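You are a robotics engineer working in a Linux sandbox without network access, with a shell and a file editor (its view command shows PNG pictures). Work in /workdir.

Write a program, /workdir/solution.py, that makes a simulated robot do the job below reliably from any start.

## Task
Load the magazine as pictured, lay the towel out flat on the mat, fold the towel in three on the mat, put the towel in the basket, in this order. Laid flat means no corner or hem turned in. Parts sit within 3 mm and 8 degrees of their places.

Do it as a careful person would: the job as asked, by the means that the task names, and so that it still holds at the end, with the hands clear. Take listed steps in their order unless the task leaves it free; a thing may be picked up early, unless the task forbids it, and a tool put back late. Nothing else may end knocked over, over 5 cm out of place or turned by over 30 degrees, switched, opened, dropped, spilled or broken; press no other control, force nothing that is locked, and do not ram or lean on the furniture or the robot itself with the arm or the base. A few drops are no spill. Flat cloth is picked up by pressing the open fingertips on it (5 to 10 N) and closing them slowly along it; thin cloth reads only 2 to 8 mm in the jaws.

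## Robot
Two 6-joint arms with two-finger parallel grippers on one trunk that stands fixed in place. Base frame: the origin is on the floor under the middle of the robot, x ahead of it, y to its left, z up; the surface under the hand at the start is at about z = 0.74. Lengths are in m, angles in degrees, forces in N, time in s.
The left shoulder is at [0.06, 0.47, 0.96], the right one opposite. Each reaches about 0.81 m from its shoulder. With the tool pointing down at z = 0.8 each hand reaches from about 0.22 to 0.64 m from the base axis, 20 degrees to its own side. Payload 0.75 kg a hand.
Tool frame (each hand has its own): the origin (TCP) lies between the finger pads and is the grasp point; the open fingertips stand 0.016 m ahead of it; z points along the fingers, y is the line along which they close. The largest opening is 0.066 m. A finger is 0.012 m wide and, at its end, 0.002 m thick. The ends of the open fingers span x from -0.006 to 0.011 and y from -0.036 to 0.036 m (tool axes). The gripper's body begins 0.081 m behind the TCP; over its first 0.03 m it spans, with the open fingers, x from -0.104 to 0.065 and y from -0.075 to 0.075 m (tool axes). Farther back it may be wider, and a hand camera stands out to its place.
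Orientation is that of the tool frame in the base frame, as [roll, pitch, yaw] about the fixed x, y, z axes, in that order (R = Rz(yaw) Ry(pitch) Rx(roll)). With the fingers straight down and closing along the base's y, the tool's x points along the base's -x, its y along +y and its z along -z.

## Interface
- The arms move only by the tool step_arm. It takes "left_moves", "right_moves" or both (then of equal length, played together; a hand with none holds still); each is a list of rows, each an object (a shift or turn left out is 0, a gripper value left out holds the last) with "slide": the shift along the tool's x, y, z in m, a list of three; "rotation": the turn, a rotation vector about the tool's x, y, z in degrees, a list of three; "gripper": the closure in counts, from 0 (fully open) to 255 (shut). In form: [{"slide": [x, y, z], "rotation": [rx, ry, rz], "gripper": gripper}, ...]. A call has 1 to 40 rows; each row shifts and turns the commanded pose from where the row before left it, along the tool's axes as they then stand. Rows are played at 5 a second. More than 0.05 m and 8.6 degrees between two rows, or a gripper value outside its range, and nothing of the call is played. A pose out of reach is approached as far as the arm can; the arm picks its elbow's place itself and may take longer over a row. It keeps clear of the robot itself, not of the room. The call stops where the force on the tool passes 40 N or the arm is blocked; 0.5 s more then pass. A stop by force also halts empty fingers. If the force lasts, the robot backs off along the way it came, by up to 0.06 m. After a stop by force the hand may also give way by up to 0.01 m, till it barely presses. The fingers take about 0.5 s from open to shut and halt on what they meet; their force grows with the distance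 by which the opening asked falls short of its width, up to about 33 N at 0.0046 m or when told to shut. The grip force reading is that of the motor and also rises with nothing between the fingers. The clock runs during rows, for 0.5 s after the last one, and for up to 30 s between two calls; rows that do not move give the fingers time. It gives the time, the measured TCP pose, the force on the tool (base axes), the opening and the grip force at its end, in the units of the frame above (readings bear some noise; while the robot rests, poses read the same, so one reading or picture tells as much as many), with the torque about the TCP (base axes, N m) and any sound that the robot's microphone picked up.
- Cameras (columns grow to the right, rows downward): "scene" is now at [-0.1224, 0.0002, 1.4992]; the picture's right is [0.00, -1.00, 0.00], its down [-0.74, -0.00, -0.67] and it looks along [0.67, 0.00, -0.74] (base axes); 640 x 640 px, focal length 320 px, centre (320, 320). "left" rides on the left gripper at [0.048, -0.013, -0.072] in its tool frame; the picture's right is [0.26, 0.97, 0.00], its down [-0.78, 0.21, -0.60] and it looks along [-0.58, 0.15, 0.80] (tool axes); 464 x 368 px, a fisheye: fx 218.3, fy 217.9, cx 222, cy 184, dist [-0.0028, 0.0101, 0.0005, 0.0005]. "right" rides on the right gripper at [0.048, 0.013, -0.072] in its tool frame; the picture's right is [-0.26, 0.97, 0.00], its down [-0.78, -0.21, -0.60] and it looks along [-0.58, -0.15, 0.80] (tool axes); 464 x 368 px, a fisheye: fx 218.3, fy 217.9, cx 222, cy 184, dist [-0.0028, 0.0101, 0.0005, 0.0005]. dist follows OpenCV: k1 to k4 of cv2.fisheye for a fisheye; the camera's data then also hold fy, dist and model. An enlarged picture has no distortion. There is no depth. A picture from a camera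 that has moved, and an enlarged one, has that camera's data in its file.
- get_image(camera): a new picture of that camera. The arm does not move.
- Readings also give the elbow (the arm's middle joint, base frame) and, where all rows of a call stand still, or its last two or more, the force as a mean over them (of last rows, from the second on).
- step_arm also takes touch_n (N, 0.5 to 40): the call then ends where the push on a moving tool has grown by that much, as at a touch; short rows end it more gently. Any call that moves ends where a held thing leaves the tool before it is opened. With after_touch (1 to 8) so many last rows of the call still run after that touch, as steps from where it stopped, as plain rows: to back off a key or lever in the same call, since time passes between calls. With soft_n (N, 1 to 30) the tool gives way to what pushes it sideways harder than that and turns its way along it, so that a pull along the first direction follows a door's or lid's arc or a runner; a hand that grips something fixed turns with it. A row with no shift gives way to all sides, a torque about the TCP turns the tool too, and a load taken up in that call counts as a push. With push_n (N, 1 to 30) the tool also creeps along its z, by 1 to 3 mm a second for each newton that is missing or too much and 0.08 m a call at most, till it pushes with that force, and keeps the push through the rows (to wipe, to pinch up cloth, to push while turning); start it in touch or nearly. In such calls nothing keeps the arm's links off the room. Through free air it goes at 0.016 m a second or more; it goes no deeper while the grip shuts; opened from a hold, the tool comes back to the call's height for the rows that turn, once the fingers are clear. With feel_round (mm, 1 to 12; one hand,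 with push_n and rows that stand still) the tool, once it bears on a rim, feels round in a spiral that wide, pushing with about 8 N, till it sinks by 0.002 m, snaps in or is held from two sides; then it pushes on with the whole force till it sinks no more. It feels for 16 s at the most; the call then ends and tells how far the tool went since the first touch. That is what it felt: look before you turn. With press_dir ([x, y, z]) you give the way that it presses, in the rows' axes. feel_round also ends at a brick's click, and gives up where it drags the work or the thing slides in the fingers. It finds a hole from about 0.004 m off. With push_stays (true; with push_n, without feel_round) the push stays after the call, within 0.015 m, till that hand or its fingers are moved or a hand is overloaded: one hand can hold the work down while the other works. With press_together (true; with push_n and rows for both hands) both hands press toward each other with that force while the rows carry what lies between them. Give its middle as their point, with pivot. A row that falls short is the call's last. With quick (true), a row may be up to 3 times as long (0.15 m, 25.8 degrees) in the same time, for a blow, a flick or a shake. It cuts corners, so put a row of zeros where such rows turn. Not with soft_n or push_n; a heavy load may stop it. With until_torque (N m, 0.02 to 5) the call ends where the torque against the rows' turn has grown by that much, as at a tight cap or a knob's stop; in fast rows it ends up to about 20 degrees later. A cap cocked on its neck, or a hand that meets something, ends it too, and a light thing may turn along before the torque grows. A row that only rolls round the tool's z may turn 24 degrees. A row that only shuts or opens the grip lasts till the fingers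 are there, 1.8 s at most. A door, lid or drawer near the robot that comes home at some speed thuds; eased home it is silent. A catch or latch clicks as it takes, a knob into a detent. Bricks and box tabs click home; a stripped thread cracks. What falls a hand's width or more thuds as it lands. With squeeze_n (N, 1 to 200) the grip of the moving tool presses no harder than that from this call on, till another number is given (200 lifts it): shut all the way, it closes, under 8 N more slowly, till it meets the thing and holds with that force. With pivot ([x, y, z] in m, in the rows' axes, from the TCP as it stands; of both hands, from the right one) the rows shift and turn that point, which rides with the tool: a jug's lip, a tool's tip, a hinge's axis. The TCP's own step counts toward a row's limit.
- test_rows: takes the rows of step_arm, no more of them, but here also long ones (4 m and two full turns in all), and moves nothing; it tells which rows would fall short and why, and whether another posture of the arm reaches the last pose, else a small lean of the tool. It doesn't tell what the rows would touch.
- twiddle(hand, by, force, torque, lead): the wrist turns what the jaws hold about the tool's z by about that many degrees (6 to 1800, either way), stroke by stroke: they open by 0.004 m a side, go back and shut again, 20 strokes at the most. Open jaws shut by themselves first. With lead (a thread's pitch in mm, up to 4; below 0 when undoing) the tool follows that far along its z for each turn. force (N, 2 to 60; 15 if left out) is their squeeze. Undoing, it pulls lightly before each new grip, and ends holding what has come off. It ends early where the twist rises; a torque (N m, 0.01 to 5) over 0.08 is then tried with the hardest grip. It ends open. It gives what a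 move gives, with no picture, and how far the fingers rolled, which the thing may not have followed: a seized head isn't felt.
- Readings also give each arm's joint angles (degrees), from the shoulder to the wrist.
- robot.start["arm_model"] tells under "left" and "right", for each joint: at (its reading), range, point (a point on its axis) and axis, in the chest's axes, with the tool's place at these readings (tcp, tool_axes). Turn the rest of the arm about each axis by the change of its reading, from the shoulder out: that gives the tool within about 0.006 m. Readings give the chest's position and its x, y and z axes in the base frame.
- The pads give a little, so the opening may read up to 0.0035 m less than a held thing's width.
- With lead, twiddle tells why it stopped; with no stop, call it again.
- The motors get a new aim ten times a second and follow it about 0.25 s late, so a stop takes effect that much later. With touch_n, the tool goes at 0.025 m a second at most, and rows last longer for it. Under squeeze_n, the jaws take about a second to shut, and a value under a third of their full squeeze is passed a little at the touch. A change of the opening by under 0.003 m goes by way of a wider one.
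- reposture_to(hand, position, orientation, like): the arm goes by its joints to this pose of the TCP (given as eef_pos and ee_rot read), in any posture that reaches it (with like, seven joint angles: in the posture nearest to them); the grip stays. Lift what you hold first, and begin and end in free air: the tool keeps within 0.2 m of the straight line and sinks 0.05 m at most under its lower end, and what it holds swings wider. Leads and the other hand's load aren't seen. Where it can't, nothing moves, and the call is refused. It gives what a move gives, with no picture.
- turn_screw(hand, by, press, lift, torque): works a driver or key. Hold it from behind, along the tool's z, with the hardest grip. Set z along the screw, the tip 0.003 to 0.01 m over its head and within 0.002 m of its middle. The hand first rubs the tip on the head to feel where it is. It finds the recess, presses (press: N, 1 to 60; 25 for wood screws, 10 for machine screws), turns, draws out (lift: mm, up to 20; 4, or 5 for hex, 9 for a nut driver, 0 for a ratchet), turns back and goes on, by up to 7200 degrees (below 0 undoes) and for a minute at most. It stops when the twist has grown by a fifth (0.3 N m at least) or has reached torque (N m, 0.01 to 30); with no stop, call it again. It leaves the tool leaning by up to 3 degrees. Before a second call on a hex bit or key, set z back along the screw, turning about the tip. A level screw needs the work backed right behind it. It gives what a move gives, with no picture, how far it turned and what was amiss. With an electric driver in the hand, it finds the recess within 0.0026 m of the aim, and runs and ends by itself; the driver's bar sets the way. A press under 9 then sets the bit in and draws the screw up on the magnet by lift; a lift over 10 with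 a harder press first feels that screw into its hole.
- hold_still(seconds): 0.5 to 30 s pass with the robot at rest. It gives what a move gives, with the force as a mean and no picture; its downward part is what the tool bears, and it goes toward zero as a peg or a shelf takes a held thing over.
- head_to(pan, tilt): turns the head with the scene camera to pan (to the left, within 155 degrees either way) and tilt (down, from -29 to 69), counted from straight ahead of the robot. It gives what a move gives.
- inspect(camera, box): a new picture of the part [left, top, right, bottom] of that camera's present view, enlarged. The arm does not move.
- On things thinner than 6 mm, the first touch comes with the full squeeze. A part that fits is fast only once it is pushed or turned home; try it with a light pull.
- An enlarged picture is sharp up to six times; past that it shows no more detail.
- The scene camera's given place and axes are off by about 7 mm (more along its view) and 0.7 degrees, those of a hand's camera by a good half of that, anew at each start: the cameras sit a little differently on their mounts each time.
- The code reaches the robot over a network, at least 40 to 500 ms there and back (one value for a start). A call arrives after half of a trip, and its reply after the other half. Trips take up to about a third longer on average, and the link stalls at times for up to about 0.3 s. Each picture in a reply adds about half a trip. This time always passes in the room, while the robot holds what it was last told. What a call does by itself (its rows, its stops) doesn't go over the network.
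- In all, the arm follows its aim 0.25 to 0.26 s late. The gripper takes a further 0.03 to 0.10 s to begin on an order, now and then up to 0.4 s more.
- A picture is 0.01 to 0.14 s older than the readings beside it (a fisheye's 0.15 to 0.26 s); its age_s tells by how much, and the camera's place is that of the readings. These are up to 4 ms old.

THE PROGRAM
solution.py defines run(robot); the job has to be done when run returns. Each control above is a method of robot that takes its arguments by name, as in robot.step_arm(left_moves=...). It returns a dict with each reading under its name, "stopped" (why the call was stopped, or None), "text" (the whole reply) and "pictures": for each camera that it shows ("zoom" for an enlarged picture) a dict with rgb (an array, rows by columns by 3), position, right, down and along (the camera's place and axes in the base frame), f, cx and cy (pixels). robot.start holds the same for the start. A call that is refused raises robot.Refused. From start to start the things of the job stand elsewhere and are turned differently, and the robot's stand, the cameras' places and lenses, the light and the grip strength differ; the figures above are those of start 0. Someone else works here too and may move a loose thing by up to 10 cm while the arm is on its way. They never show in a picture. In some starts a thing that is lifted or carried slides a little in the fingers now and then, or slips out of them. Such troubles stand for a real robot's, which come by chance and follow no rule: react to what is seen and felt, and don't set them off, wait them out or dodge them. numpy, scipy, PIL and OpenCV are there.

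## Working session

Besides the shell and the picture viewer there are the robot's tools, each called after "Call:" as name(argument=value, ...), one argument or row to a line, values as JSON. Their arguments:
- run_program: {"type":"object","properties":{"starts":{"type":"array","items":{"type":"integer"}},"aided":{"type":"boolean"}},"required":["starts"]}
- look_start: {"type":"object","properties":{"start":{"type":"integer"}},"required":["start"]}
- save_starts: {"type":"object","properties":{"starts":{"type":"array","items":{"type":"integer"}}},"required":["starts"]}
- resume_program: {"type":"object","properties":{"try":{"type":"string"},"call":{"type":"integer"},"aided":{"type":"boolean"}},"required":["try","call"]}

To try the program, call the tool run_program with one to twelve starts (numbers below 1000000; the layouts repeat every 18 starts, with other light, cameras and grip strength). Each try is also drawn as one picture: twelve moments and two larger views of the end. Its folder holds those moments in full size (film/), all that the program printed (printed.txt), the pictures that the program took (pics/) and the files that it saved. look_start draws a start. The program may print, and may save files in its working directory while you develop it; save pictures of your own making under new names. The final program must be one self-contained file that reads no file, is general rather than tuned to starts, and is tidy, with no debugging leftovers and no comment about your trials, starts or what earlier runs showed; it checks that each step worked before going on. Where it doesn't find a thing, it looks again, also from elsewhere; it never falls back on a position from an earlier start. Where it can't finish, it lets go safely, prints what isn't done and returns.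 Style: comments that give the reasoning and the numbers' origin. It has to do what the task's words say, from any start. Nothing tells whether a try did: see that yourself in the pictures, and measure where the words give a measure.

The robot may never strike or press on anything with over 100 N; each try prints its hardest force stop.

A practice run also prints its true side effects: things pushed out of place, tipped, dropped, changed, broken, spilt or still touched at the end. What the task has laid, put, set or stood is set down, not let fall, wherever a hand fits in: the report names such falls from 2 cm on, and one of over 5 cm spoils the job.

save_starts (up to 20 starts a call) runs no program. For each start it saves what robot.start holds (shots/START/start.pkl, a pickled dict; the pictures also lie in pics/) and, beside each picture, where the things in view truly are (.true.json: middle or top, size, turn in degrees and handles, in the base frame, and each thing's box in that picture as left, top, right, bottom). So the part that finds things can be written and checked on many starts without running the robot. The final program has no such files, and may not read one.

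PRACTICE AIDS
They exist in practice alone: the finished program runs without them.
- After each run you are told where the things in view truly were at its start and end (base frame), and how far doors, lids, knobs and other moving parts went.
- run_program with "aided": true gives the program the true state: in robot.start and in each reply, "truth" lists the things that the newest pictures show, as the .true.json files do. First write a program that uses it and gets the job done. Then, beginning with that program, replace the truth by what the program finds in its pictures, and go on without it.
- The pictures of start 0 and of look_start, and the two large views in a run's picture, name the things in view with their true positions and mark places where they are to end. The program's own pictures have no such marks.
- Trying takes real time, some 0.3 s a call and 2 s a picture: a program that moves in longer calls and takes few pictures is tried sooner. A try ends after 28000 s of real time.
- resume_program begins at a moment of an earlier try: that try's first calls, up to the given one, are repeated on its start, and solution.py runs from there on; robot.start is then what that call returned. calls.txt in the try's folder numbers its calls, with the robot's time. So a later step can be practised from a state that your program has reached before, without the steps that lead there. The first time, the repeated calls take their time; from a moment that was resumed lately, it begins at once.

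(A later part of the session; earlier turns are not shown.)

```bash
cd /workdir && cat src/h_laundry.py
```

```text
# ----------------------------------------------------------------------------
# The towel: laying it flat, folding it and putting it away
# ----------------------------------------------------------------------------

def slope(span, drop):
    """(distance to go, height) along a run that lays hanging cloth down. The hand must go
    sideways faster than it sinks, or the cloth piles up under it; the last 3 cm pull it taut."""
    return [(0.03 + (span - 0.03) * share, drop * share) for share in (1, 0.75, 0.5, 0.25, 0)] + [(0, 0)]


class Laundry(Hands):
    """The three steps with the towel."""

    def __init__(self, rig, room):
        super().__init__(rig, room)
        self.ahead, self.across = self.mat.axes
        # The towel is to lie towards the robot and its middle, where both hands reach it best:
        # 15 mm inside the mat's near edge, but 10 cm clear of the trunk.
        near = max(-MAT_SIDE / 2 + 0.015, TRUNK_X + 0.1 - self.mat.centre[0])
        self.place = Rectangle(self.mat.point([near + TOWEL_SIDE / 2, np.clip(-0.2 * self.mat.centre[1], -0.012, 0.012)]),
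                               self.mat.yaw, [TOWEL_SIDE] * 2)

    # --- with one corner in the hand ---

    def trail(self):
        """Let the towel hang from the right hand, then lay it along the front of the table while
        moving to the right. The corner that hung lowest ends up trailing, in the left hand's reach."""
        arm, p = self.right, self.right.aim()[0]
        # The lane begins short of the magazine and stays in sight beyond the trunk.
        lane, first = max(self.mat.centre[0] - 0.06, 0.36), np.clip(self.mat.centre[1] + 0.17, 0.05, 0.12)
        self.move({arm: self.reaching(arm, at_height(p, TABLE_Z + 0.15))}, speed=0.15, swing=True)
        stages = []
        for left, height in slope(0.46, 0.38):
            q = np.array([lane, first - 0.46 + left, TABLE_Z + 0.02 + height])
            stages.append({arm: self.reaching(arm, q, pointing(heading(q - arm.shoulder), 140 * height))})
        top = np.array([lane, (p[1] + first) / 2, TABLE_Z + 0.44])
        self.move({arm: self.reaching(arm, top, pointing(heading(top - arm.shoulder), 55))}, stages[0], speed=0.2, swing=True, rest=4)
        self.move(*stages[1:], speed=0.15)

    def hold_true_corner(self, cloth):
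        """Get a real corner into the right hand, and return the opposite one. What looks like a
        corner on a heap may be a fold; then the towel trails short, and its tip is taken instead."""
        corners = sorted(cloth.corners, key=cloth.doubt)
        for _ in range(3):
            self.take(self.right, *self.first_in_reach(self.right, corners))
            self.trail()
            held = self.right.pose()[0]
            tip = self.see().farthest(lambda outline: norm(outline - held))
            # The diagonal is 0.42 m, of which the pinch and the lifted end take up to 9 cm.
            if norm(tip.point - held) > 0.325:
                return tip
            self.let_go(self.right)
            corners = [tip]
        raise Trouble("no corner of the towel was found")

    def first_in_reach(self, arm, corners, along=0.0):
        """The first corner on the table that a hand can take, with the hand's axes."""
        for corner in corners:
            if self.mat.local(corner.point)[0] > -TABLE_EDGE:
                try:
                    return corner, self.corner_stance(arm, corner, 90, along), along
                except OutOfReach:
                    continue
        raise OutOfReach("no corner of the towel is in the %s hand's reach" % arm.name)

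    # --- with two points in the hands ---

    def pair(self, middle, height, width, axes):
        """The stage with the hands on either side of `middle`."""
        return {arm: self.reaching(arm, at_height(middle + arm.side * width / 2 * self.across, MAT_Z + height), axes.get(arm))
                for arm in self.arms}

    def hang(self, middle, drop, axes, most):
        """Lift the towel clear and draw the hands apart till it is taut, which shows in their
        falling behind. Returns their distance."""
        width = min(norm(self.left.pose()[0] - self.right.pose()[0]), most)
        self.move({arm: self.reaching(arm, at_height(arm.aim()[0], TABLE_Z + 0.12), arm.aim()[1] if axes else None)
                   for arm in self.arms}, speed=0.12, swing=not axes)
        self.move(self.pair(middle, drop + 0.07, width, axes), speed=0.15, rest=2)
        while width < most:
            width += 0.012
            self.move(self.pair(middle, drop + 0.07, width, axes), speed=0.06, rest=1)
            reached = norm(self.left.pose()[0] - self.right.pose()[0])
            if width - reached > 0.007:
                return reached - 0.003
        return width

    def lay(self, end, way, width, drop, axes):
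        """Lay the hanging towel down, moving away from the robot (way 1) or towards it (-1) till
        the hands are at `end`. The run-up is as long as the trunk, the card and the arms allow."""
        room = MAT_SIDE / 2 - self.mat.local(end)[0] if way < 0 else end[0] - TRUNK_X - 0.06
        for span in np.arange(min(room, drop + 0.07), 0.15, -0.01):
            try:
                stages = [self.pair(end - way * left * self.ahead, 0.015 + height, width, axes) for left, height in slope(span, drop)]
            except OutOfReach:
                continue
            self.move(stages[0], speed=0.15, rest=4)
            return self.move(*stages[1:], speed=0.12)
        raise OutOfReach("the towel cannot be laid there")

    def lay_away(self, drop, most):
        """Lay what hangs between the hands with its free end towards the robot."""
        width = self.hang(at_height(self.place.point([-0.06, 0]), 0), drop, {}, most)
        side = min(0.17 - width / 2, max(-self.mat.centre[1], -0.02))       # short of the magazine
        for far in np.arange(0.14, -0.05, -0.01):
            end = self.mat.point([far, side])
            poses = {arm: end + arm.side * width / 2 * self.across + 0.012 * UP for arm in self.arms}
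            poses = {arm: (p, arm.leaned_out(p, pointing(heading(p - arm.shoulder), 10), 34)) for arm, p in poses.items()}
            if all(R is not None and self.room.clearance(p, R, 0.03) > 0.004 for p, R in poses.values()):
                return self.lay(end, 1, width, drop, {})
        raise OutOfReach("there is no room to spread the towel")

    def open_out(self, cloth):
        """From any heap to a towel that lies roughly open, its near corners free.

        Held at a corner and on a hem 7 cm from the opposite one, the towel hangs in two unequal
        flaps. Laid down so, the longer flap shows a corner that is next to the first."""
        tip = self.hold_true_corner(cloth)
        tip.led_by(tip.legs[int(np.argmax(tip.lengths))])
        self.take(self.left, *self.first_in_reach(self.left, [tip], np.clip(tip.lengths[0] - 0.015, 0.055, 0.08)))
        self.lay_away(0.24, 0.30)
        self.let_go(self.left)
        held = self.right.pose()[0]
        corner = self.see().farthest(lambda outline: -outline @ self.ahead)
        self.take(self.left, *self.first_in_reach(self.left, [corner.led_by(held - corner.point)]))
        self.lay_away(0.28, 0.26)
        self.let_go(*self.arms)

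    def near_corners(self, cloth):
        """The ends {arm: corner} of a whole hem that faces the robot, or None."""
        best = 0.3, None
        for first in cloth.corners:
            for second in cloth.corners:
                hem = first.point - second.point
                beyond = direction(heading(hem) - 90)
                if (0.24 < norm(hem) < 0.315 and beyond @ self.ahead > 0.6 and (cloth.centre - first.point) @ beyond > 0.06
                        and first.inward @ hem < 0 < second.inward @ hem and min(first.inward @ beyond, second.inward @ beyond) > 0.3):
                    doubt = (cloth.doubt(first) + cloth.doubt(second)) / 2 + abs(norm(hem) - TOWEL_SIDE) + 0.1 * (1 - beyond @ self.ahead)
                    if doubt < best[0]:
                        best = doubt, {self.left: first, self.right: second}
        return best[1]

    def lay_in_place(self, corners):
        """Take the near hem's ends, lay the towel on the mat and undo the two pinches."""
        hem = unit(corners[self.left].point - corners[self.right].point)
        axes, beside = {}, [parked(self.right)]
        for arm in self.arms:
            corners[arm].led_by(-arm.side * hem)
            axes[arm] = self.corner_stance(arm, corners[arm], 45, beside=beside)
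            beside = self.corner_grip(corners[arm], axes[arm], PINCH).poses(2)
        for arm in self.arms:
            self.take(arm, corners[arm], axes[arm])
        # Tilted, the hands have more room, and the outer fingers come down first.
        back = rot_z(np.radians(heading(self.across) - heading(hem)))
        axes = {arm: tilted(back @ pointing(yaw_of(axes[arm])), -arm.side * self.across, 14) for arm in self.arms}
        width = self.hang(self.place.centre, 0.29, axes, 0.24)
        end = self.place.point([-TOWEL_SIDE / 2 + MARGIN, 0])
        self.lay(end, -1, width, 0.29, axes)

        def stage(half, gap, opening):
            """With the outer fingers `half` from the hem's middle."""
            return {arm: self.over(end + arm.side * (half - opening / 2) * self.across, arm.aim()[1], gap, opening) for arm in self.arms}

        # Coming down inwards turns the corners' tips outwards; the outer fingers then draw the pleats out.
        half = width / 2 - 0.012
        self.move(stage(half + 0.004, 0.008, 0), speed=0.04)
        self.grips = {}
        heights = self.press(stage(half, 0, 0), 3)
        for target, opening in ((half + 0.016, 0.032), (TOWEL_SIDE / 2 - 0.002, 0.032)):
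            self.move({arm: raised(pose, heights[arm]) for arm, pose in stage(target, 0, opening).items()},
                      speed=0.03, opening=opening, rows=4, rest=1)
        self.rise(self.arms)

    # --- smoothing ---

    def smooth(self, cloth):
        box = cloth.box()
        outline = box.local(cloth.outline)
        for u in (-box.size[0] / 2 + 0.016, 0, box.size[0] / 2 - 0.035):
            v = outline[np.abs(outline[:, 0] - u) < 0.004, 1]
            if TOWEL_SIDE - np.ptp(v) > 0.008 and box.point([u,0])[0]<0.63:
                self.tug({arm: (box.point([u, hem - arm.side * 0.012]), box.point([u, arm.side * (TOWEL_SIDE / 2 - 0.008)]))
                          for arm, hem in ((self.left, v.max()), (self.right, v.min()))})

    # --- folding ---

    def fold(self, cloth):
        """Fold in three like a Z, in one motion: both side hems are pinched a third from the far
        end, and that line is carried over to the near hem. The far third follows and ends on top."""
        box = cloth.box()
        ahead, third = box.axes[0], box.size[0] / 3
        radius = third - PINCH / 2
        # The hand rolls with the cloth by 25 degrees, or less where the trunk is in its way.
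        roll = np.clip(450 * (box.centre[0] - box.size[0] / 2 - TRUNK_X - 0.09), 0, 25)

        def grip(arm, R):
            return self.grip_for(box.point([third / 2, arm.side * (box.size[1] / 2 - 0.018)]), R, PINCH, -ahead)

        def arc(arm, R):
            """About the first crease."""
            poses = []
            for angle in (45, 70, 90, 115, 140, 160, 180):
                p = box.point([-third / 2 + radius * np.cos(np.radians(angle)), arm.side * (box.size[1] / 2 - 0.018)])
                height = max(0.005 + radius * np.sin(np.radians(angle)), 0.02)
                poses.append(self.reaching(arm, at_height(p, MAT_Z + height), tilted(pointing(yaw_of(R), 4), ahead, roll * angle / 180)))
            return poses

        axes, beside = {}, [parked(self.right)]
        for arm in self.arms:
            axes[arm] = self.stance(arm, lambda R: grip(arm, R).poses(2) + arc(arm, R), box.yaw - 90 * arm.side, 30, 12, PINCH, beside)
            beside = grip(arm, axes[arm]).poses(2)
        grips = {arm: grip(arm, axes[arm]) for arm in self.arms}
        for arm in self.arms:
            self.hover(arm, grips[arm].pose(PINCH), PINCH)
        self.check_unmoved(cloth)
        if not self.pinch(grips):
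            raise Trouble("a side of the towel was not caught")
        arcs = {arm: arc(arm, axes[arm]) for arm in self.arms}
        self.move(*[dict(zip(arcs, poses)) for poses in zip(*arcs.values())], speed=0.08)
        self.let_go(*self.arms)

    # --- the basket ---

    def stow(self, cloth):
        """Take the strip's right end and draw it over the basket's left rim. Its tail stays in
        touch with the table, which keeps the layers together."""
        arm, box, basket = self.right, cloth.box(), self.room.basket
        across, opening = box.axes[1], 0.064
        edge = box.point([-0.008, -box.size[1] / 2])

        def grip(R):
            return self.grip_for(edge + (opening / 2 - 0.006) * across, R, opening, across, 3 * CLOTH_THICKNESS)

        R = self.stance(arm, lambda R: grip(R).poses(6), box.yaw, 0, 24, opening / 2)
        self.hover(arm, grip(R).pose(opening), MAX_OPENING)
        self.check_unmoved(cloth)
        if not self.pinch({arm: grip(R)}, 4):
            raise Trouble("the folded towel was not caught")
        p = arm.aim()[0]
        self.move({arm: (p + 0.01 * across + 0.06 * UP, arm.aim()[1])}, speed=0.08)
        self.rig.look_over(box.centre, 0.2)
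        turned = rot_z(np.radians(basket.yaw + 90 - box.yaw)) @ R

        def stage(u, height):
            return {arm: self.reaching(arm, at_height(basket.point([u, -0.012]), MAT_Z + height), turned)}

        for first in np.arange(-0.24, -0.07, 0.01):
            tail = basket.point([first - 0.08, 0.06]) + 0.05 * UP
            if self.room.gap(tail[None]) > 0.01 or first > -0.17:
                try:
                    stages = [stage(first, 0.34), stage(first, 0.275), stage(0.4 * first, 0.225)]
                    break
                except OutOfReach:
                    continue
        else:
            raise OutOfReach("the basket is too far away")
        log('first',first)
        self.move({arm: self.reaching(arm, at_height(p + 0.05 * across, MAT_Z + 0.2), R)},
                  {arm: self.reaching(arm, at_height(p + 0.05 * across + 0.04 * box.axes[0], MAT_Z + 0.34), R)}, stages[0], speed=0.12, swing=True, rest=4)
        self.move(*stages[1:], stage(0.02, 0.15), stage(0.08, 0.075), stage(0.122, 0.03), stage(0.112, 0.025), speed=0.1)
        self.let_go(arm)
```

```bash
cd /workdir && cat src/a_geometry.py src/b_arm.py
```

```text
import re

import cv2
import numpy as np
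from scipy import ndimage
from scipy.optimize import least_squares
from scipy.spatial.distance import cdist
from scipy.spatial.transform import Rotation

# ----------------------------------------------------------------------------
# Geometry and cameras
# ----------------------------------------------------------------------------

TABLE_Z = 0.740                 # the task gives the working surface's height
MAT_Z = TABLE_Z + 0.004         # the mat is a 4 mm sheet ...
MAT_SIDE = 0.36                 # ... and square, which makes it the calibration target
UP = np.array([0.0, 0.0, 1.0])
DOWN = np.diag([-1.0, 1.0, -1.0])   # fingers straight down, closing along the base's y


class Trouble(Exception):
    """A step could not be done or did not work."""


class OutOfReach(Trouble):
    """The arm has no posture for a pose."""


def norm(v, axis=-1):
    return np.linalg.norm(v, axis=axis)


def unit(v):
    v = np.asarray(v, float)
    return v / np.maximum(norm(v), 1e-12)[..., None]


def at_height(p, z):
    return np.array([p[0], p[1], z])


def heading(v):
    """Direction of a vector on the table, in degrees."""
    return np.degrees(np.arctan2(v[1], v[0]))


def direction(angle):
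    return np.array([np.cos(np.radians(angle)), np.sin(np.radians(angle)), 0.0])


def wrap(angle, period=360):
    return (angle + period / 2) % period - period / 2


def turn(vector):
    """Rotation matrix of a rotation vector in radians."""
    return cv2.Rodrigues(np.asarray(vector, float))[0]


def turn_vector(R):
    return Rotation.from_matrix(R).as_rotvec()


def rot_y(a):
    c, s = np.cos(a), np.sin(a)
    return np.array([[c, 0, s], [0, 1, 0], [-s, 0, c]])


def rot_z(a):
    c, s = np.cos(a), np.sin(a)
    return np.array([[c, -s, 0], [s, c, 0], [0, 0, 1]])


def pointing(yaw, lean=0.0):
    """Tool axes with level jaws: the hand's camera looks towards `yaw`, and the
    fingers lean from straight down towards that side by `lean` (degrees)."""
    return rot_z(np.radians(yaw)) @ rot_y(np.radians(-lean)) @ DOWN


def yaw_of(R):
    """The yaw of tool axes that `pointing` has made."""
    return heading(R[:, 1]) - 90


def sample(image, pixels):
    """Bilinear samples of an image at any array of (column, row); 0 outside."""
    flat = pixels.reshape(-1, 2).astype(np.float32)
    count = len(flat)
    grid = np.vstack([flat, np.zeros((1024 - count % 1024, 2), np.float32)]).reshape(-1, 1024, 2)
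    out = cv2.remap(image, grid, None, cv2.INTER_LINEAR)
    return out.reshape(-1, *image.shape[2:])[:count].reshape(pixels.shape[:-1] + image.shape[2:])


def blur(image, sigma):
    return cv2.GaussianBlur(image.astype(np.float32), (0, 0), sigma)


def disc(radius):
    return cv2.getStructuringElement(cv2.MORPH_ELLIPSE, (2 * radius + 1, 2 * radius + 1))


def outlines(mask):
    found = cv2.findContours(mask.astype(np.uint8), cv2.RETR_EXTERNAL, cv2.CHAIN_APPROX_NONE)[0]
    return [c[:, 0] for c in sorted(found, key=cv2.contourArea, reverse=True)]


def robust(residuals):
    """Residuals whose squares sum to the Cauchy loss, so that outliers count little."""
    return np.sign(residuals) * np.sqrt(np.log1p(residuals ** 2))


class View:
    """A picture with its camera: place p, axes R (columns: right, down, along) and lens."""

    def __init__(self, picture):
        self.rgb = np.asarray(picture["rgb"], np.uint8)
        self.p = np.array(picture["position"], float)
        u, _, vt = np.linalg.svd(np.array([picture[k] for k in ("right", "down", "along")], float).T)
        self.R = u @ vt
        self.f = np.array([picture["f"], picture.get("fy", picture["f"])], float)
        # The given centre counts from the picture's corner, arrays from the first pixel's middle.
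        self.c = np.array([picture["cx"], picture["cy"]], float) - 0.5
        self.dist = picture["dist"] if picture.get("model") == "fisheye" else None

    def _stretch(self, angle):
        k, s = self.dist, angle * angle
        return 1 + s * (k[0] + s * (k[1] + s * (k[2] + s * k[3])))

    def project(self, points):
        q = (np.asarray(points, float) - self.p) @ self.R
        if self.dist is None:
            return self.c + self.f * q[..., :2] / np.maximum(q[..., 2:], 1e-4)
        r = np.maximum(norm(q[..., :2]), 1e-9)
        angle = np.arctan2(r, q[..., 2])
        return self.c + self.f * q[..., :2] * (angle * self._stretch(angle) / r)[..., None]

    def bearings(self, pixels):
        """Unit rays through pixels, in the camera's own axes."""
        m = (np.asarray(pixels, float) - self.c) / self.f
        if self.dist is None:
            return unit(np.concatenate([m, np.ones_like(m[..., :1])], -1))
        r = np.maximum(norm(m), 1e-9)
        angle = r
        for _ in range(6):
            angle = r / self._stretch(angle)
        return np.concatenate([m * (np.sin(angle) / r)[..., None], np.cos(angle)[..., None]], -1)

    def rays(self, pixels):
        return self.bearings(pixels) @ self.R.T

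    def on_plane(self, pixels, z):
        """Where the rays through pixels meet the level plane at height z."""
        d = self.rays(pixels)
        return self.p + d * ((z - self.p[2]) / d[..., 2])[..., None]

    def inside(self, pixels, margin=0):
        size = np.array(self.rgb.shape[1::-1])
        return np.all((pixels >= margin) & (pixels <= size - 1 - margin), axis=-1)


class Plan:
    """A square grid on a level plane, for redrawing a picture as seen from above."""

    def __init__(self, centre, half, cell):
        self.cell = cell
        self.size = int(round(2 * half / cell)) + 1
        self.origin = np.array([centre[0] - half, centre[1] - half])

    def points(self, cells, z):
        cells = np.asarray(cells, float)
        return np.concatenate([self.origin + cells * self.cell, np.full_like(cells[..., :1], z)], -1)

    def cells(self, points):
        return (np.asarray(points, float)[..., :2] - self.origin) / self.cell

    def grid(self, z):
        return self.points(np.dstack(np.meshgrid(np.arange(self.size), np.arange(self.size))), z)

    def draw(self, view, z, image=None):
        pixels = view.project(self.grid(z)).astype(np.float32)
        return cv2.remap(view.rgb if image is None else image, pixels, None, cv2.INTER_LINEAR)


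class Rectangle:
    """A level rectangle: its middle, the heading of its first side and both side lengths."""

    def __init__(self, centre, yaw, size):
        self.centre, self.yaw, self.size = np.array(centre, float), yaw, np.array(size, float)
        self.axes = np.array([direction(yaw), direction(yaw + 90)])

    def point(self, local):
        return self.centre + np.asarray(local, float) @ self.axes

    def local(self, points):
        return (np.asarray(points, float) - self.centre) @ self.axes.T

    def corners(self):
        return self.point(np.array([[1, 1], [1, -1], [-1, -1], [-1, 1]]) * self.size / 2)

    def outside(self, points):
        """How far points lie outside the rectangle; below 0 inside."""
        return np.max(np.abs(self.local(points)) - self.size / 2, axis=-1)


# ----------------------------------------------------------------------------
# The arms
# ----------------------------------------------------------------------------

# All poses below are those of the point between the finger ends. In the tool's axes the
# ends stand 0.016 ahead of the TCP and span x from -0.006 to 0.011 (robot's data).
FINGER_END = np.array([0.0025, 0.0, 0.016])
CAMERA_MOUNT = np.array([0.0483, -0.0128, -0.0724])     # the left hand's; the right's is mirrored
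MAX_OPENING = 0.066
ROW_TIME = 0.2


class Arm:
    """Kinematics of one arm, and the errors that lie between its readings and its true pose.

    Joint angles are in radians and signed alike for both arms, so that the tool's axes are
    Rz(a0) Ry(a1 + a2) Rz(a3) Ry(a4) Rz(a5).
    """

    def __init__(self, name, start):
        model = start["arm_model"][name]
        used = [0, 1, 3, 4, 5, 6]           # the model's third joint is a fixed dummy
        self.name, self.side = name, 1 if name == "left" else -1
        self.signs = np.array([-self.side, 1, 1, -self.side, 1, -self.side])
        self.limits = np.sort(np.radians(np.array(model["range"])[used]) * self.signs[:, None], axis=1)
        shoulder, elbow, wrist = (np.array(model["point"][j]) for j in (1, 3, 5))
        self.shoulder = shoulder + start["chest position"]
        self.upper, self.fore = norm(elbow - shoulder), norm(wrist - elbow)
        self.hand = norm(np.array(model["tcp"]) - wrist)
        # The upper arm is cranked: it leans further than the shoulder's angle says.
        forward = direction(self.signs[0] * model["at"][0])
        self.crank = (np.arctan2((elbow - shoulder) @ forward, (elbow - shoulder)[2])
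                      - np.radians(model["at"][1]))
        # Stay 12 degrees short of the stretched elbow, where small errors have no answer.
        self.limits[2, 0] = self.crank + np.radians(12)
        self.offsets = np.zeros(6)          # true minus read joint angles
        self.shift = np.zeros(3)            # the shoulder's error in the mat's frame
        self.mount = np.zeros(6)            # the camera's error on its mount (shift, turn)
        # The TCP's reading is about a millimetre off the place that is given for the camera
        # on its mount; it is brought into line with that.
        self.bias, self.camera = np.zeros(3), View(start["pictures"][name])
        self.read(start)
        self.bias = self.tcp[0] + self.tcp[1] @ (CAMERA_MOUNT * [1, self.side, 1]) - self.camera.p
        self.read(start)
        # From here on this is the camera in the tool's axes.
        self.camera.p, self.camera.R = CAMERA_MOUNT * [1, self.side, 1] - FINGER_END, self.tcp[1].T @ self.camera.R
        self.command = self.chain(self.joints)[:2]      # the pose that the rows build on
        self.goal = self.joints + self.offsets          # the true joints last aimed for
        self.drift = np.zeros(6)            # the way each joint last moved, -1 to 1
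        self.trim = np.zeros(6)             # what fine positioning has added to the command

    def read(self, reply):
        coarse = np.radians(np.delete(reply[self.name + "_joint angles"], 2)) * self.signs
        R = Rotation.from_euler("xyz", reply[self.name + "_ee_rot"], degrees=True).as_matrix()
        self.tcp = reply[self.name + "_eef_pos"] - self.bias, R
        # The pose is read more finely than the joints: one least-squares step carries that over.
        p, R_coarse, axes, points = self.chain(coarse)
        jacobian = np.vstack([np.cross(axes, p - points).T / 1e-4, axes.T / 1e-3, np.eye(6) / 1e-3])
        error = np.r_[(self.tcp[0] - p) / 1e-4, turn_vector(R @ R_coarse.T) / 1e-3, np.zeros(6)]
        self.joints = coarse + np.linalg.lstsq(jacobian, error, rcond=None)[0]
        self.opening = reply[self.name + "_grip_width"]
        self.force = np.array(reply[self.name + "_contact_force"], float)

    def chain(self, a):
        """TCP, tool axes, and each joint's axis with a point on it."""
        waist = rot_z(a[0])
        fore = waist @ rot_y(a[1] + a[2])
        rolled = fore @ rot_z(a[3])
        R = rolled @ rot_y(a[4]) @ rot_z(a[5])
        elbow = self.shoulder + self.upper * (waist @ rot_y(a[1] + self.crank))[:, 2]
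        wrist = elbow + self.fore * fore[:, 2]
        axes = np.array([UP, waist[:, 1], waist[:, 1], fore[:, 2], rolled[:, 1], R[:, 2]])
        points = np.array([self.shoulder, self.shoulder, elbow, wrist, wrist, wrist])
        return wrist + self.hand * R[:, 2], R, axes, points

    def pose_of(self, true_joints):
        p, R = self.chain(true_joints)[:2]
        return p + self.shift + R @ FINGER_END, R

    def pose(self):
        """Where the finger ends truly are."""
        return self.pose_of(self.joints + self.offsets)

    def aim(self):
        """Where the finger ends were last sent."""
        return self.pose_of(self.goal)

    def solve(self, p, R, near=None):
        """True joints for a pose. The wrist's posture is the one nearest to `near`;
        without it, the one with the forearm rolled least."""
        reach = np.asarray(p, float) - R @ FINGER_END - self.hand * R[:, 2] - self.shift - self.shoulder
        cosine = (reach @ reach - self.upper ** 2 - self.fore ** 2) / (2 * self.upper * self.fore)
        if abs(cosine) >= 1:
            raise OutOfReach("the %s arm is too short" % self.name)
        bend = np.arccos(cosine)
        lean = (np.arctan2(norm(reach[:2]), reach[2])
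                - np.arctan2(self.fore * np.sin(bend), self.upper + self.fore * cosine))
        waist = np.arctan2(reach[1], reach[0])
        W = (rot_z(waist) @ rot_y(lean + bend)).T @ R
        a = np.array([waist, lean - self.crank, bend + self.crank, np.arctan2(W[1, 2], W[0, 2]),
                      np.arccos(np.clip(W[2, 2], -1, 1)), np.arctan2(W[2, 1], -W[2, 0])])
        both = a, wrap(a * [1, 1, 1, 1, -1, 1] + [0, 0, 0, np.pi, 0, np.pi], 2 * np.pi)
        if near is None:
            a = min(both, key=lambda b: abs(b[3]))
        else:
            a = min((near + wrap(b - near, 2 * np.pi) for b in both), key=lambda b: norm(b - near))
        # A few degrees are kept free for the friction allowance; the shoulder sags towards its end.
        margin = np.radians([4, 1, 0, 4, 4, 4])
        if np.any(a - self.offsets < self.limits[:, 0] + margin) or np.any(a - self.offsets > self.limits[:, 1] - margin):
            raise OutOfReach("a joint of the %s arm is at its end" % self.name)
        return a

    def reaches(self, p, R):
        try:
            self.solve(p, R)
        except OutOfReach:
            return False
        return True

    def leaned_out(self, p, R, most=50):
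        """R with the fingers leaned away from the shoulder just enough to reach p, or None.
        1 cm of reach is kept in hand for corrections."""
        outward = unit(at_height(p - self.shoulder, 0))
        for lean in range(0, most + 1, 2):
            leaned = turn(np.radians(lean) * np.cross(outward, UP)) @ R
            if self.reaches(p + 0.01 * outward, leaned):
                return leaned
        return None

    def lag(self, a, drift):
        """Command minus resting angle for joints that have moved the way `drift` says.

        A joint sags under the weight beyond it (link masses estimated from the arm's size) and
        sticks within a band that grows with that load. The degrees below are a linear fit of
        the resting errors to that torque and the direction of approach.
        """
        p, R, axes, points = self.chain(a)
        weights = [(0.8, (points[1] + points[2]) / 2), (0.7, (points[2] + points[3]) / 2), (0.9, p - 0.13 * R[:, 2])]
        load = np.array([sum(9.81 * mass * (axes[j] @ np.cross(points[j] - centre, UP))
                             for mass, centre in weights[min(max(j, 1), 3) - 1:]) for j in range(6)])
        middle = np.array([0, -0.09, -0.34, 0, 0.05, 0]) - [0, 0.183, 0, 2.0, 0.7, 0] * load
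        band = np.array([0.15, 0.5, 0.37, 0.05, 0.17, 0.15]) + [0, 0.085, 0, 0, 0, 0] * np.abs(load)
        return np.radians(middle + drift * band)

    def command_for(self, true_joints, drift):
        """The TCP command that brings the arm to rest at these joints."""
        a = true_joints - self.offsets + self.lag(true_joints, drift) + self.trim
        a[2] = max(a[2], self.crank + np.radians(9))
        return self.chain(a)[:2]

    def place_camera(self, p, R, joints, errors=None):
        """A hand camera's true place and axes from those that were read at `joints`."""
        offsets, shift, mount = errors or (self.offsets, self.shift, self.mount)
        (p0, R0), (p1, R1) = self.chain(joints)[:2], self.chain(joints + offsets)[:2]
        change = R1 @ R0.T
        return p1 + shift + change @ (p + R @ mount[:3] - p0), change @ R @ turn(mount[3:])


def rows_between(start, end, count, opening):
    """`count` equal rows that carry the commanded pose from `start` to `end`."""
    (p0, R), (p1, R1) = start, end
    spin = turn_vector(R.T @ R1) / count
    grip = {} if opening is None else {"gripper": int(np.clip(round(255 * (1 - opening / MAX_OPENING)), 0, 255))}
    rows = []
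    for _ in range(count):
        # Rounded, so that a row which is meant to stand still does.
        rows.append({"slide": (R.T @ (p1 - p0) / count).round(7).tolist(), "rotation": np.degrees(spin).round(5).tolist(), **grip})
        R = R @ turn(spin)
    return rows


class Rig:
    """The robot, moved and seen in true coordinates."""

    def __init__(self, robot):
        self.robot = robot
        self.left, self.right = Arm("left", robot.start), Arm("right", robot.start)
        self.arms = (self.left, self.right)
        self.scene = None                   # the latest whole picture of the head's camera
        self.head_fix = np.zeros(3), np.eye(3)
        self.reply = robot.start

    def take(self, reply):
        self.reply = reply
        for arm in self.arms:
            arm.read(reply)
        return reply

    # --- motion ---

    def anchor(self, arm, joints=None):
        """Make the commanded pose known again, by sending the arm to where it is, or to true joints."""
        joints, arm.trim = arm.joints + arm.offsets if joints is None else joints, np.zeros(6)
        p, R = arm.command_for(joints, np.zeros(6))
        self.take(self.robot.reposture_to(
            hand=arm.name, position=p.tolist(),
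            orientation=Rotation.from_matrix(R).as_euler("xyz", degrees=True).tolist(),
            like=np.insert(np.degrees((joints - arm.offsets) * arm.signs), 2, 0).tolist()))
        arm.command, arm.goal, arm.drift = (p, R), joints, np.zeros(6)

    def leg(self, arm, start, end, count, swing):
        """True joints along one leg: a straight line, or with `swing` even turns of the joints.
        A swing's end may name, third, the joints whose posture it is to have."""
        shares = np.arange(1, count + 1) / count
        if swing:
            return [start + share * (arm.solve(*end) - start) for share in shares]
        p0, R0 = arm.pose_of(start)
        spin = turn_vector(R0.T @ end[1])
        path = [start]
        for share in shares:
            path.append(arm.solve(p0 + share * (end[0] - p0), R0 @ turn(share * spin), path[-1]))
        return path[1:]

    def move(self, paths, speed=0.2, swing=False, opening=None, rows=0, rest=0, persist=False):
        """Take arms through their waypoints (p, R) in step; returns why it stopped, or None.

        `opening` is set at the start, or evenly along the way if each leg is to last at least
        `rows`. `rest` rows stand still at the end.
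        """
        tracks = {arm: [arm.goal] for arm in paths}
        for index in range(len(next(iter(paths.values())))):
            ends = {arm: path[index] for arm, path in paths.items()}
            count = max(rows, 1)
            for arm, end in ends.items():
                start = tracks[arm][-1]
                sweep = np.abs(self.leg(arm, start, end, 1 if swing else 6, swing)[-1] - start).max()
                # 7 degrees a row keep every joint within its speed.
                count = max(count, norm(end[0] - arm.pose_of(start)[0]) / (speed * ROW_TIME), np.degrees(sweep) / 7)
            for arm, end in ends.items():
                tracks[arm] += self.leg(arm, tracks[arm][-1], end, int(np.ceil(count)), swing)
        for arm, track in tracks.items():
            if np.abs(track[-1] - track[0]).max() > np.radians(8):
                arm.trim = np.zeros(6)      # it holds only near the place where it was found
        last = len(track) - 1

        def opened(arm, k):
            if opening is None or k > (last if rows else 1):
                return None
            return arm.opening + (opening - arm.opening) * k / last if rows else opening

        return self.play([{arm: (track[min(k, last)], opened(arm, k)) for arm, track in tracks.items()}
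                          for k in range(1, last + rest + 1)], persist)

    def go(self, arm, p, R=None, **options):
        return self.move({arm: [(np.asarray(p, float), arm.aim()[1] if R is None else R)]}, **options)

    def grip(self, arm, opening, rest):
        return self.play([{arm: (arm.goal, opening)}] + [{arm: (arm.goal, None)}] * rest)

    def play(self, steps, persist=False):
        """Turn steps {arm: (true joints, opening)} into rows, with an allowance for each joint's
        friction, and play them. The robot stops whenever something slips from between the
        fingers; with `persist`, as for cloth, the rest is played all the same."""
        arms, lines = list(steps[0]), []
        now = {arm: (arm.command, arm.goal, arm.drift) for arm in arms}
        for index, step in enumerate(steps):
            following, parts = {}, 1
            for arm, (joints, _) in step.items():
                command, goal, drift = now[arm]
                # A joint counts as having turned round after a quarter of a degree.
                drift = np.clip(drift + np.degrees(joints - goal) / 0.125, -1, 1)
                target = arm.command_for(joints, drift)
                following[arm] = target, joints, drift
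                parts = max(parts, norm(target[0] - command[0]) / 0.049,
                            np.degrees(norm(turn_vector(command[1].T @ target[1]))) / 8.4)
            rows = [rows_between(now[arm][0], following[arm][0], int(np.ceil(parts)), step[arm][1]) for arm in arms]
            lines += [(index, following, line) for line in zip(*rows)]
            now = following
        size = int(np.ceil(len(lines) / np.ceil(len(lines) / 40)))
        for first in range(0, len(lines), size):
            call = lines[first:first + size]
            reply = self.take(self.robot.step_arm(**{arm.name + "_moves": [line[2][k] for line in call] for k, arm in enumerate(arms)}))
            reason = reply["stopped"] or next((text for key, text in reply.items() if "short" in key), None)
            slip = re.search(r"row (\d+).*left the tool", reason or "")
            if persist and slip:
                index, reached, _ = call[min(int(slip[1]), len(call)) - 1]
                for arm in arms:
                    arm.command, (_, arm.goal, arm.drift) = arm.tcp, reached[arm]
                return self.play(steps[index + 1:] or steps[-1:], persist)
            if reason:
                for arm in arms:
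                    self.anchor(arm)
                return reason
        for arm in arms:
            arm.command, arm.goal, arm.drift = now[arm]
            # Past a straight wrist the robot may have chosen another posture.
            if np.abs(arm.joints + arm.offsets - arm.goal).max() > np.radians(15):
                log('POSTURE',arm.name,np.degrees(arm.goal).round(),np.degrees(arm.joints).round())
                arm.goal = arm.joints + arm.offsets
        return None

    def correct(self, arm):
        """Add what each joint still lacks to its command; good while they go on the same way."""
        arm.trim += np.clip(arm.goal - arm.offsets - arm.joints, -0.01, 0.01)

    # --- pictures ---

    def _correct(self, view, arm):
        if arm is None:
            view.p, view.R = view.p + self.head_fix[0], self.head_fix[1] @ view.R
        else:
            view.raw = view.p, view.R, arm.joints
            view.p, view.R = arm.place_camera(*view.raw)
        return view

    def look(self, arm=None):
        """A whole picture from a hand's camera, or without an arm from the head's."""
        name = arm.name if arm else "scene"
        view = self._correct(View(self.robot.get_image(camera=name)["pictures"][name]), arm)
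        if arm is None:
            self.scene = view
        return view

    def enlarge(self, box, arm=None):
        reply = self.robot.inspect(camera=arm.name if arm else "scene", box=[int(round(b)) for b in box])
        return self._correct(View(reply["pictures"]["zoom"]), arm)

    def look_at(self, points):
        """The head's enlarged picture of the smallest square that shows all these points."""
        pixels = self.scene.project(points)
        low, high = pixels.min(0), pixels.max(0)
        width = self.scene.rgb.shape[1]
        half = min((high - low).max() / 2, width / 2)
        centre = np.clip((low + high) / 2, half, width - half)
        return self.enlarge([*(centre - half), *(centre + half)])

    def look_over(self, centre, half):
        """The head's enlarged picture of a level square."""
        return self.look_at(Rectangle(centre, 0, [2 * half, 2 * half]).corners())

    def close_up(self, arm, point, radius):
        """A hand's enlarged picture of the space around a point."""
        p, R = arm.pose()
        point = R.T @ (point - p)
        half = min(arm.camera.f[0] * radius / norm(point - arm.camera.p), 150)
        centre = np.clip(arm.camera.project(point), half, np.array(arm.camera.rgb.shape[1::-1]) - half)
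        return self.enlarge([*(centre - half), *(centre + half)], arm)
```

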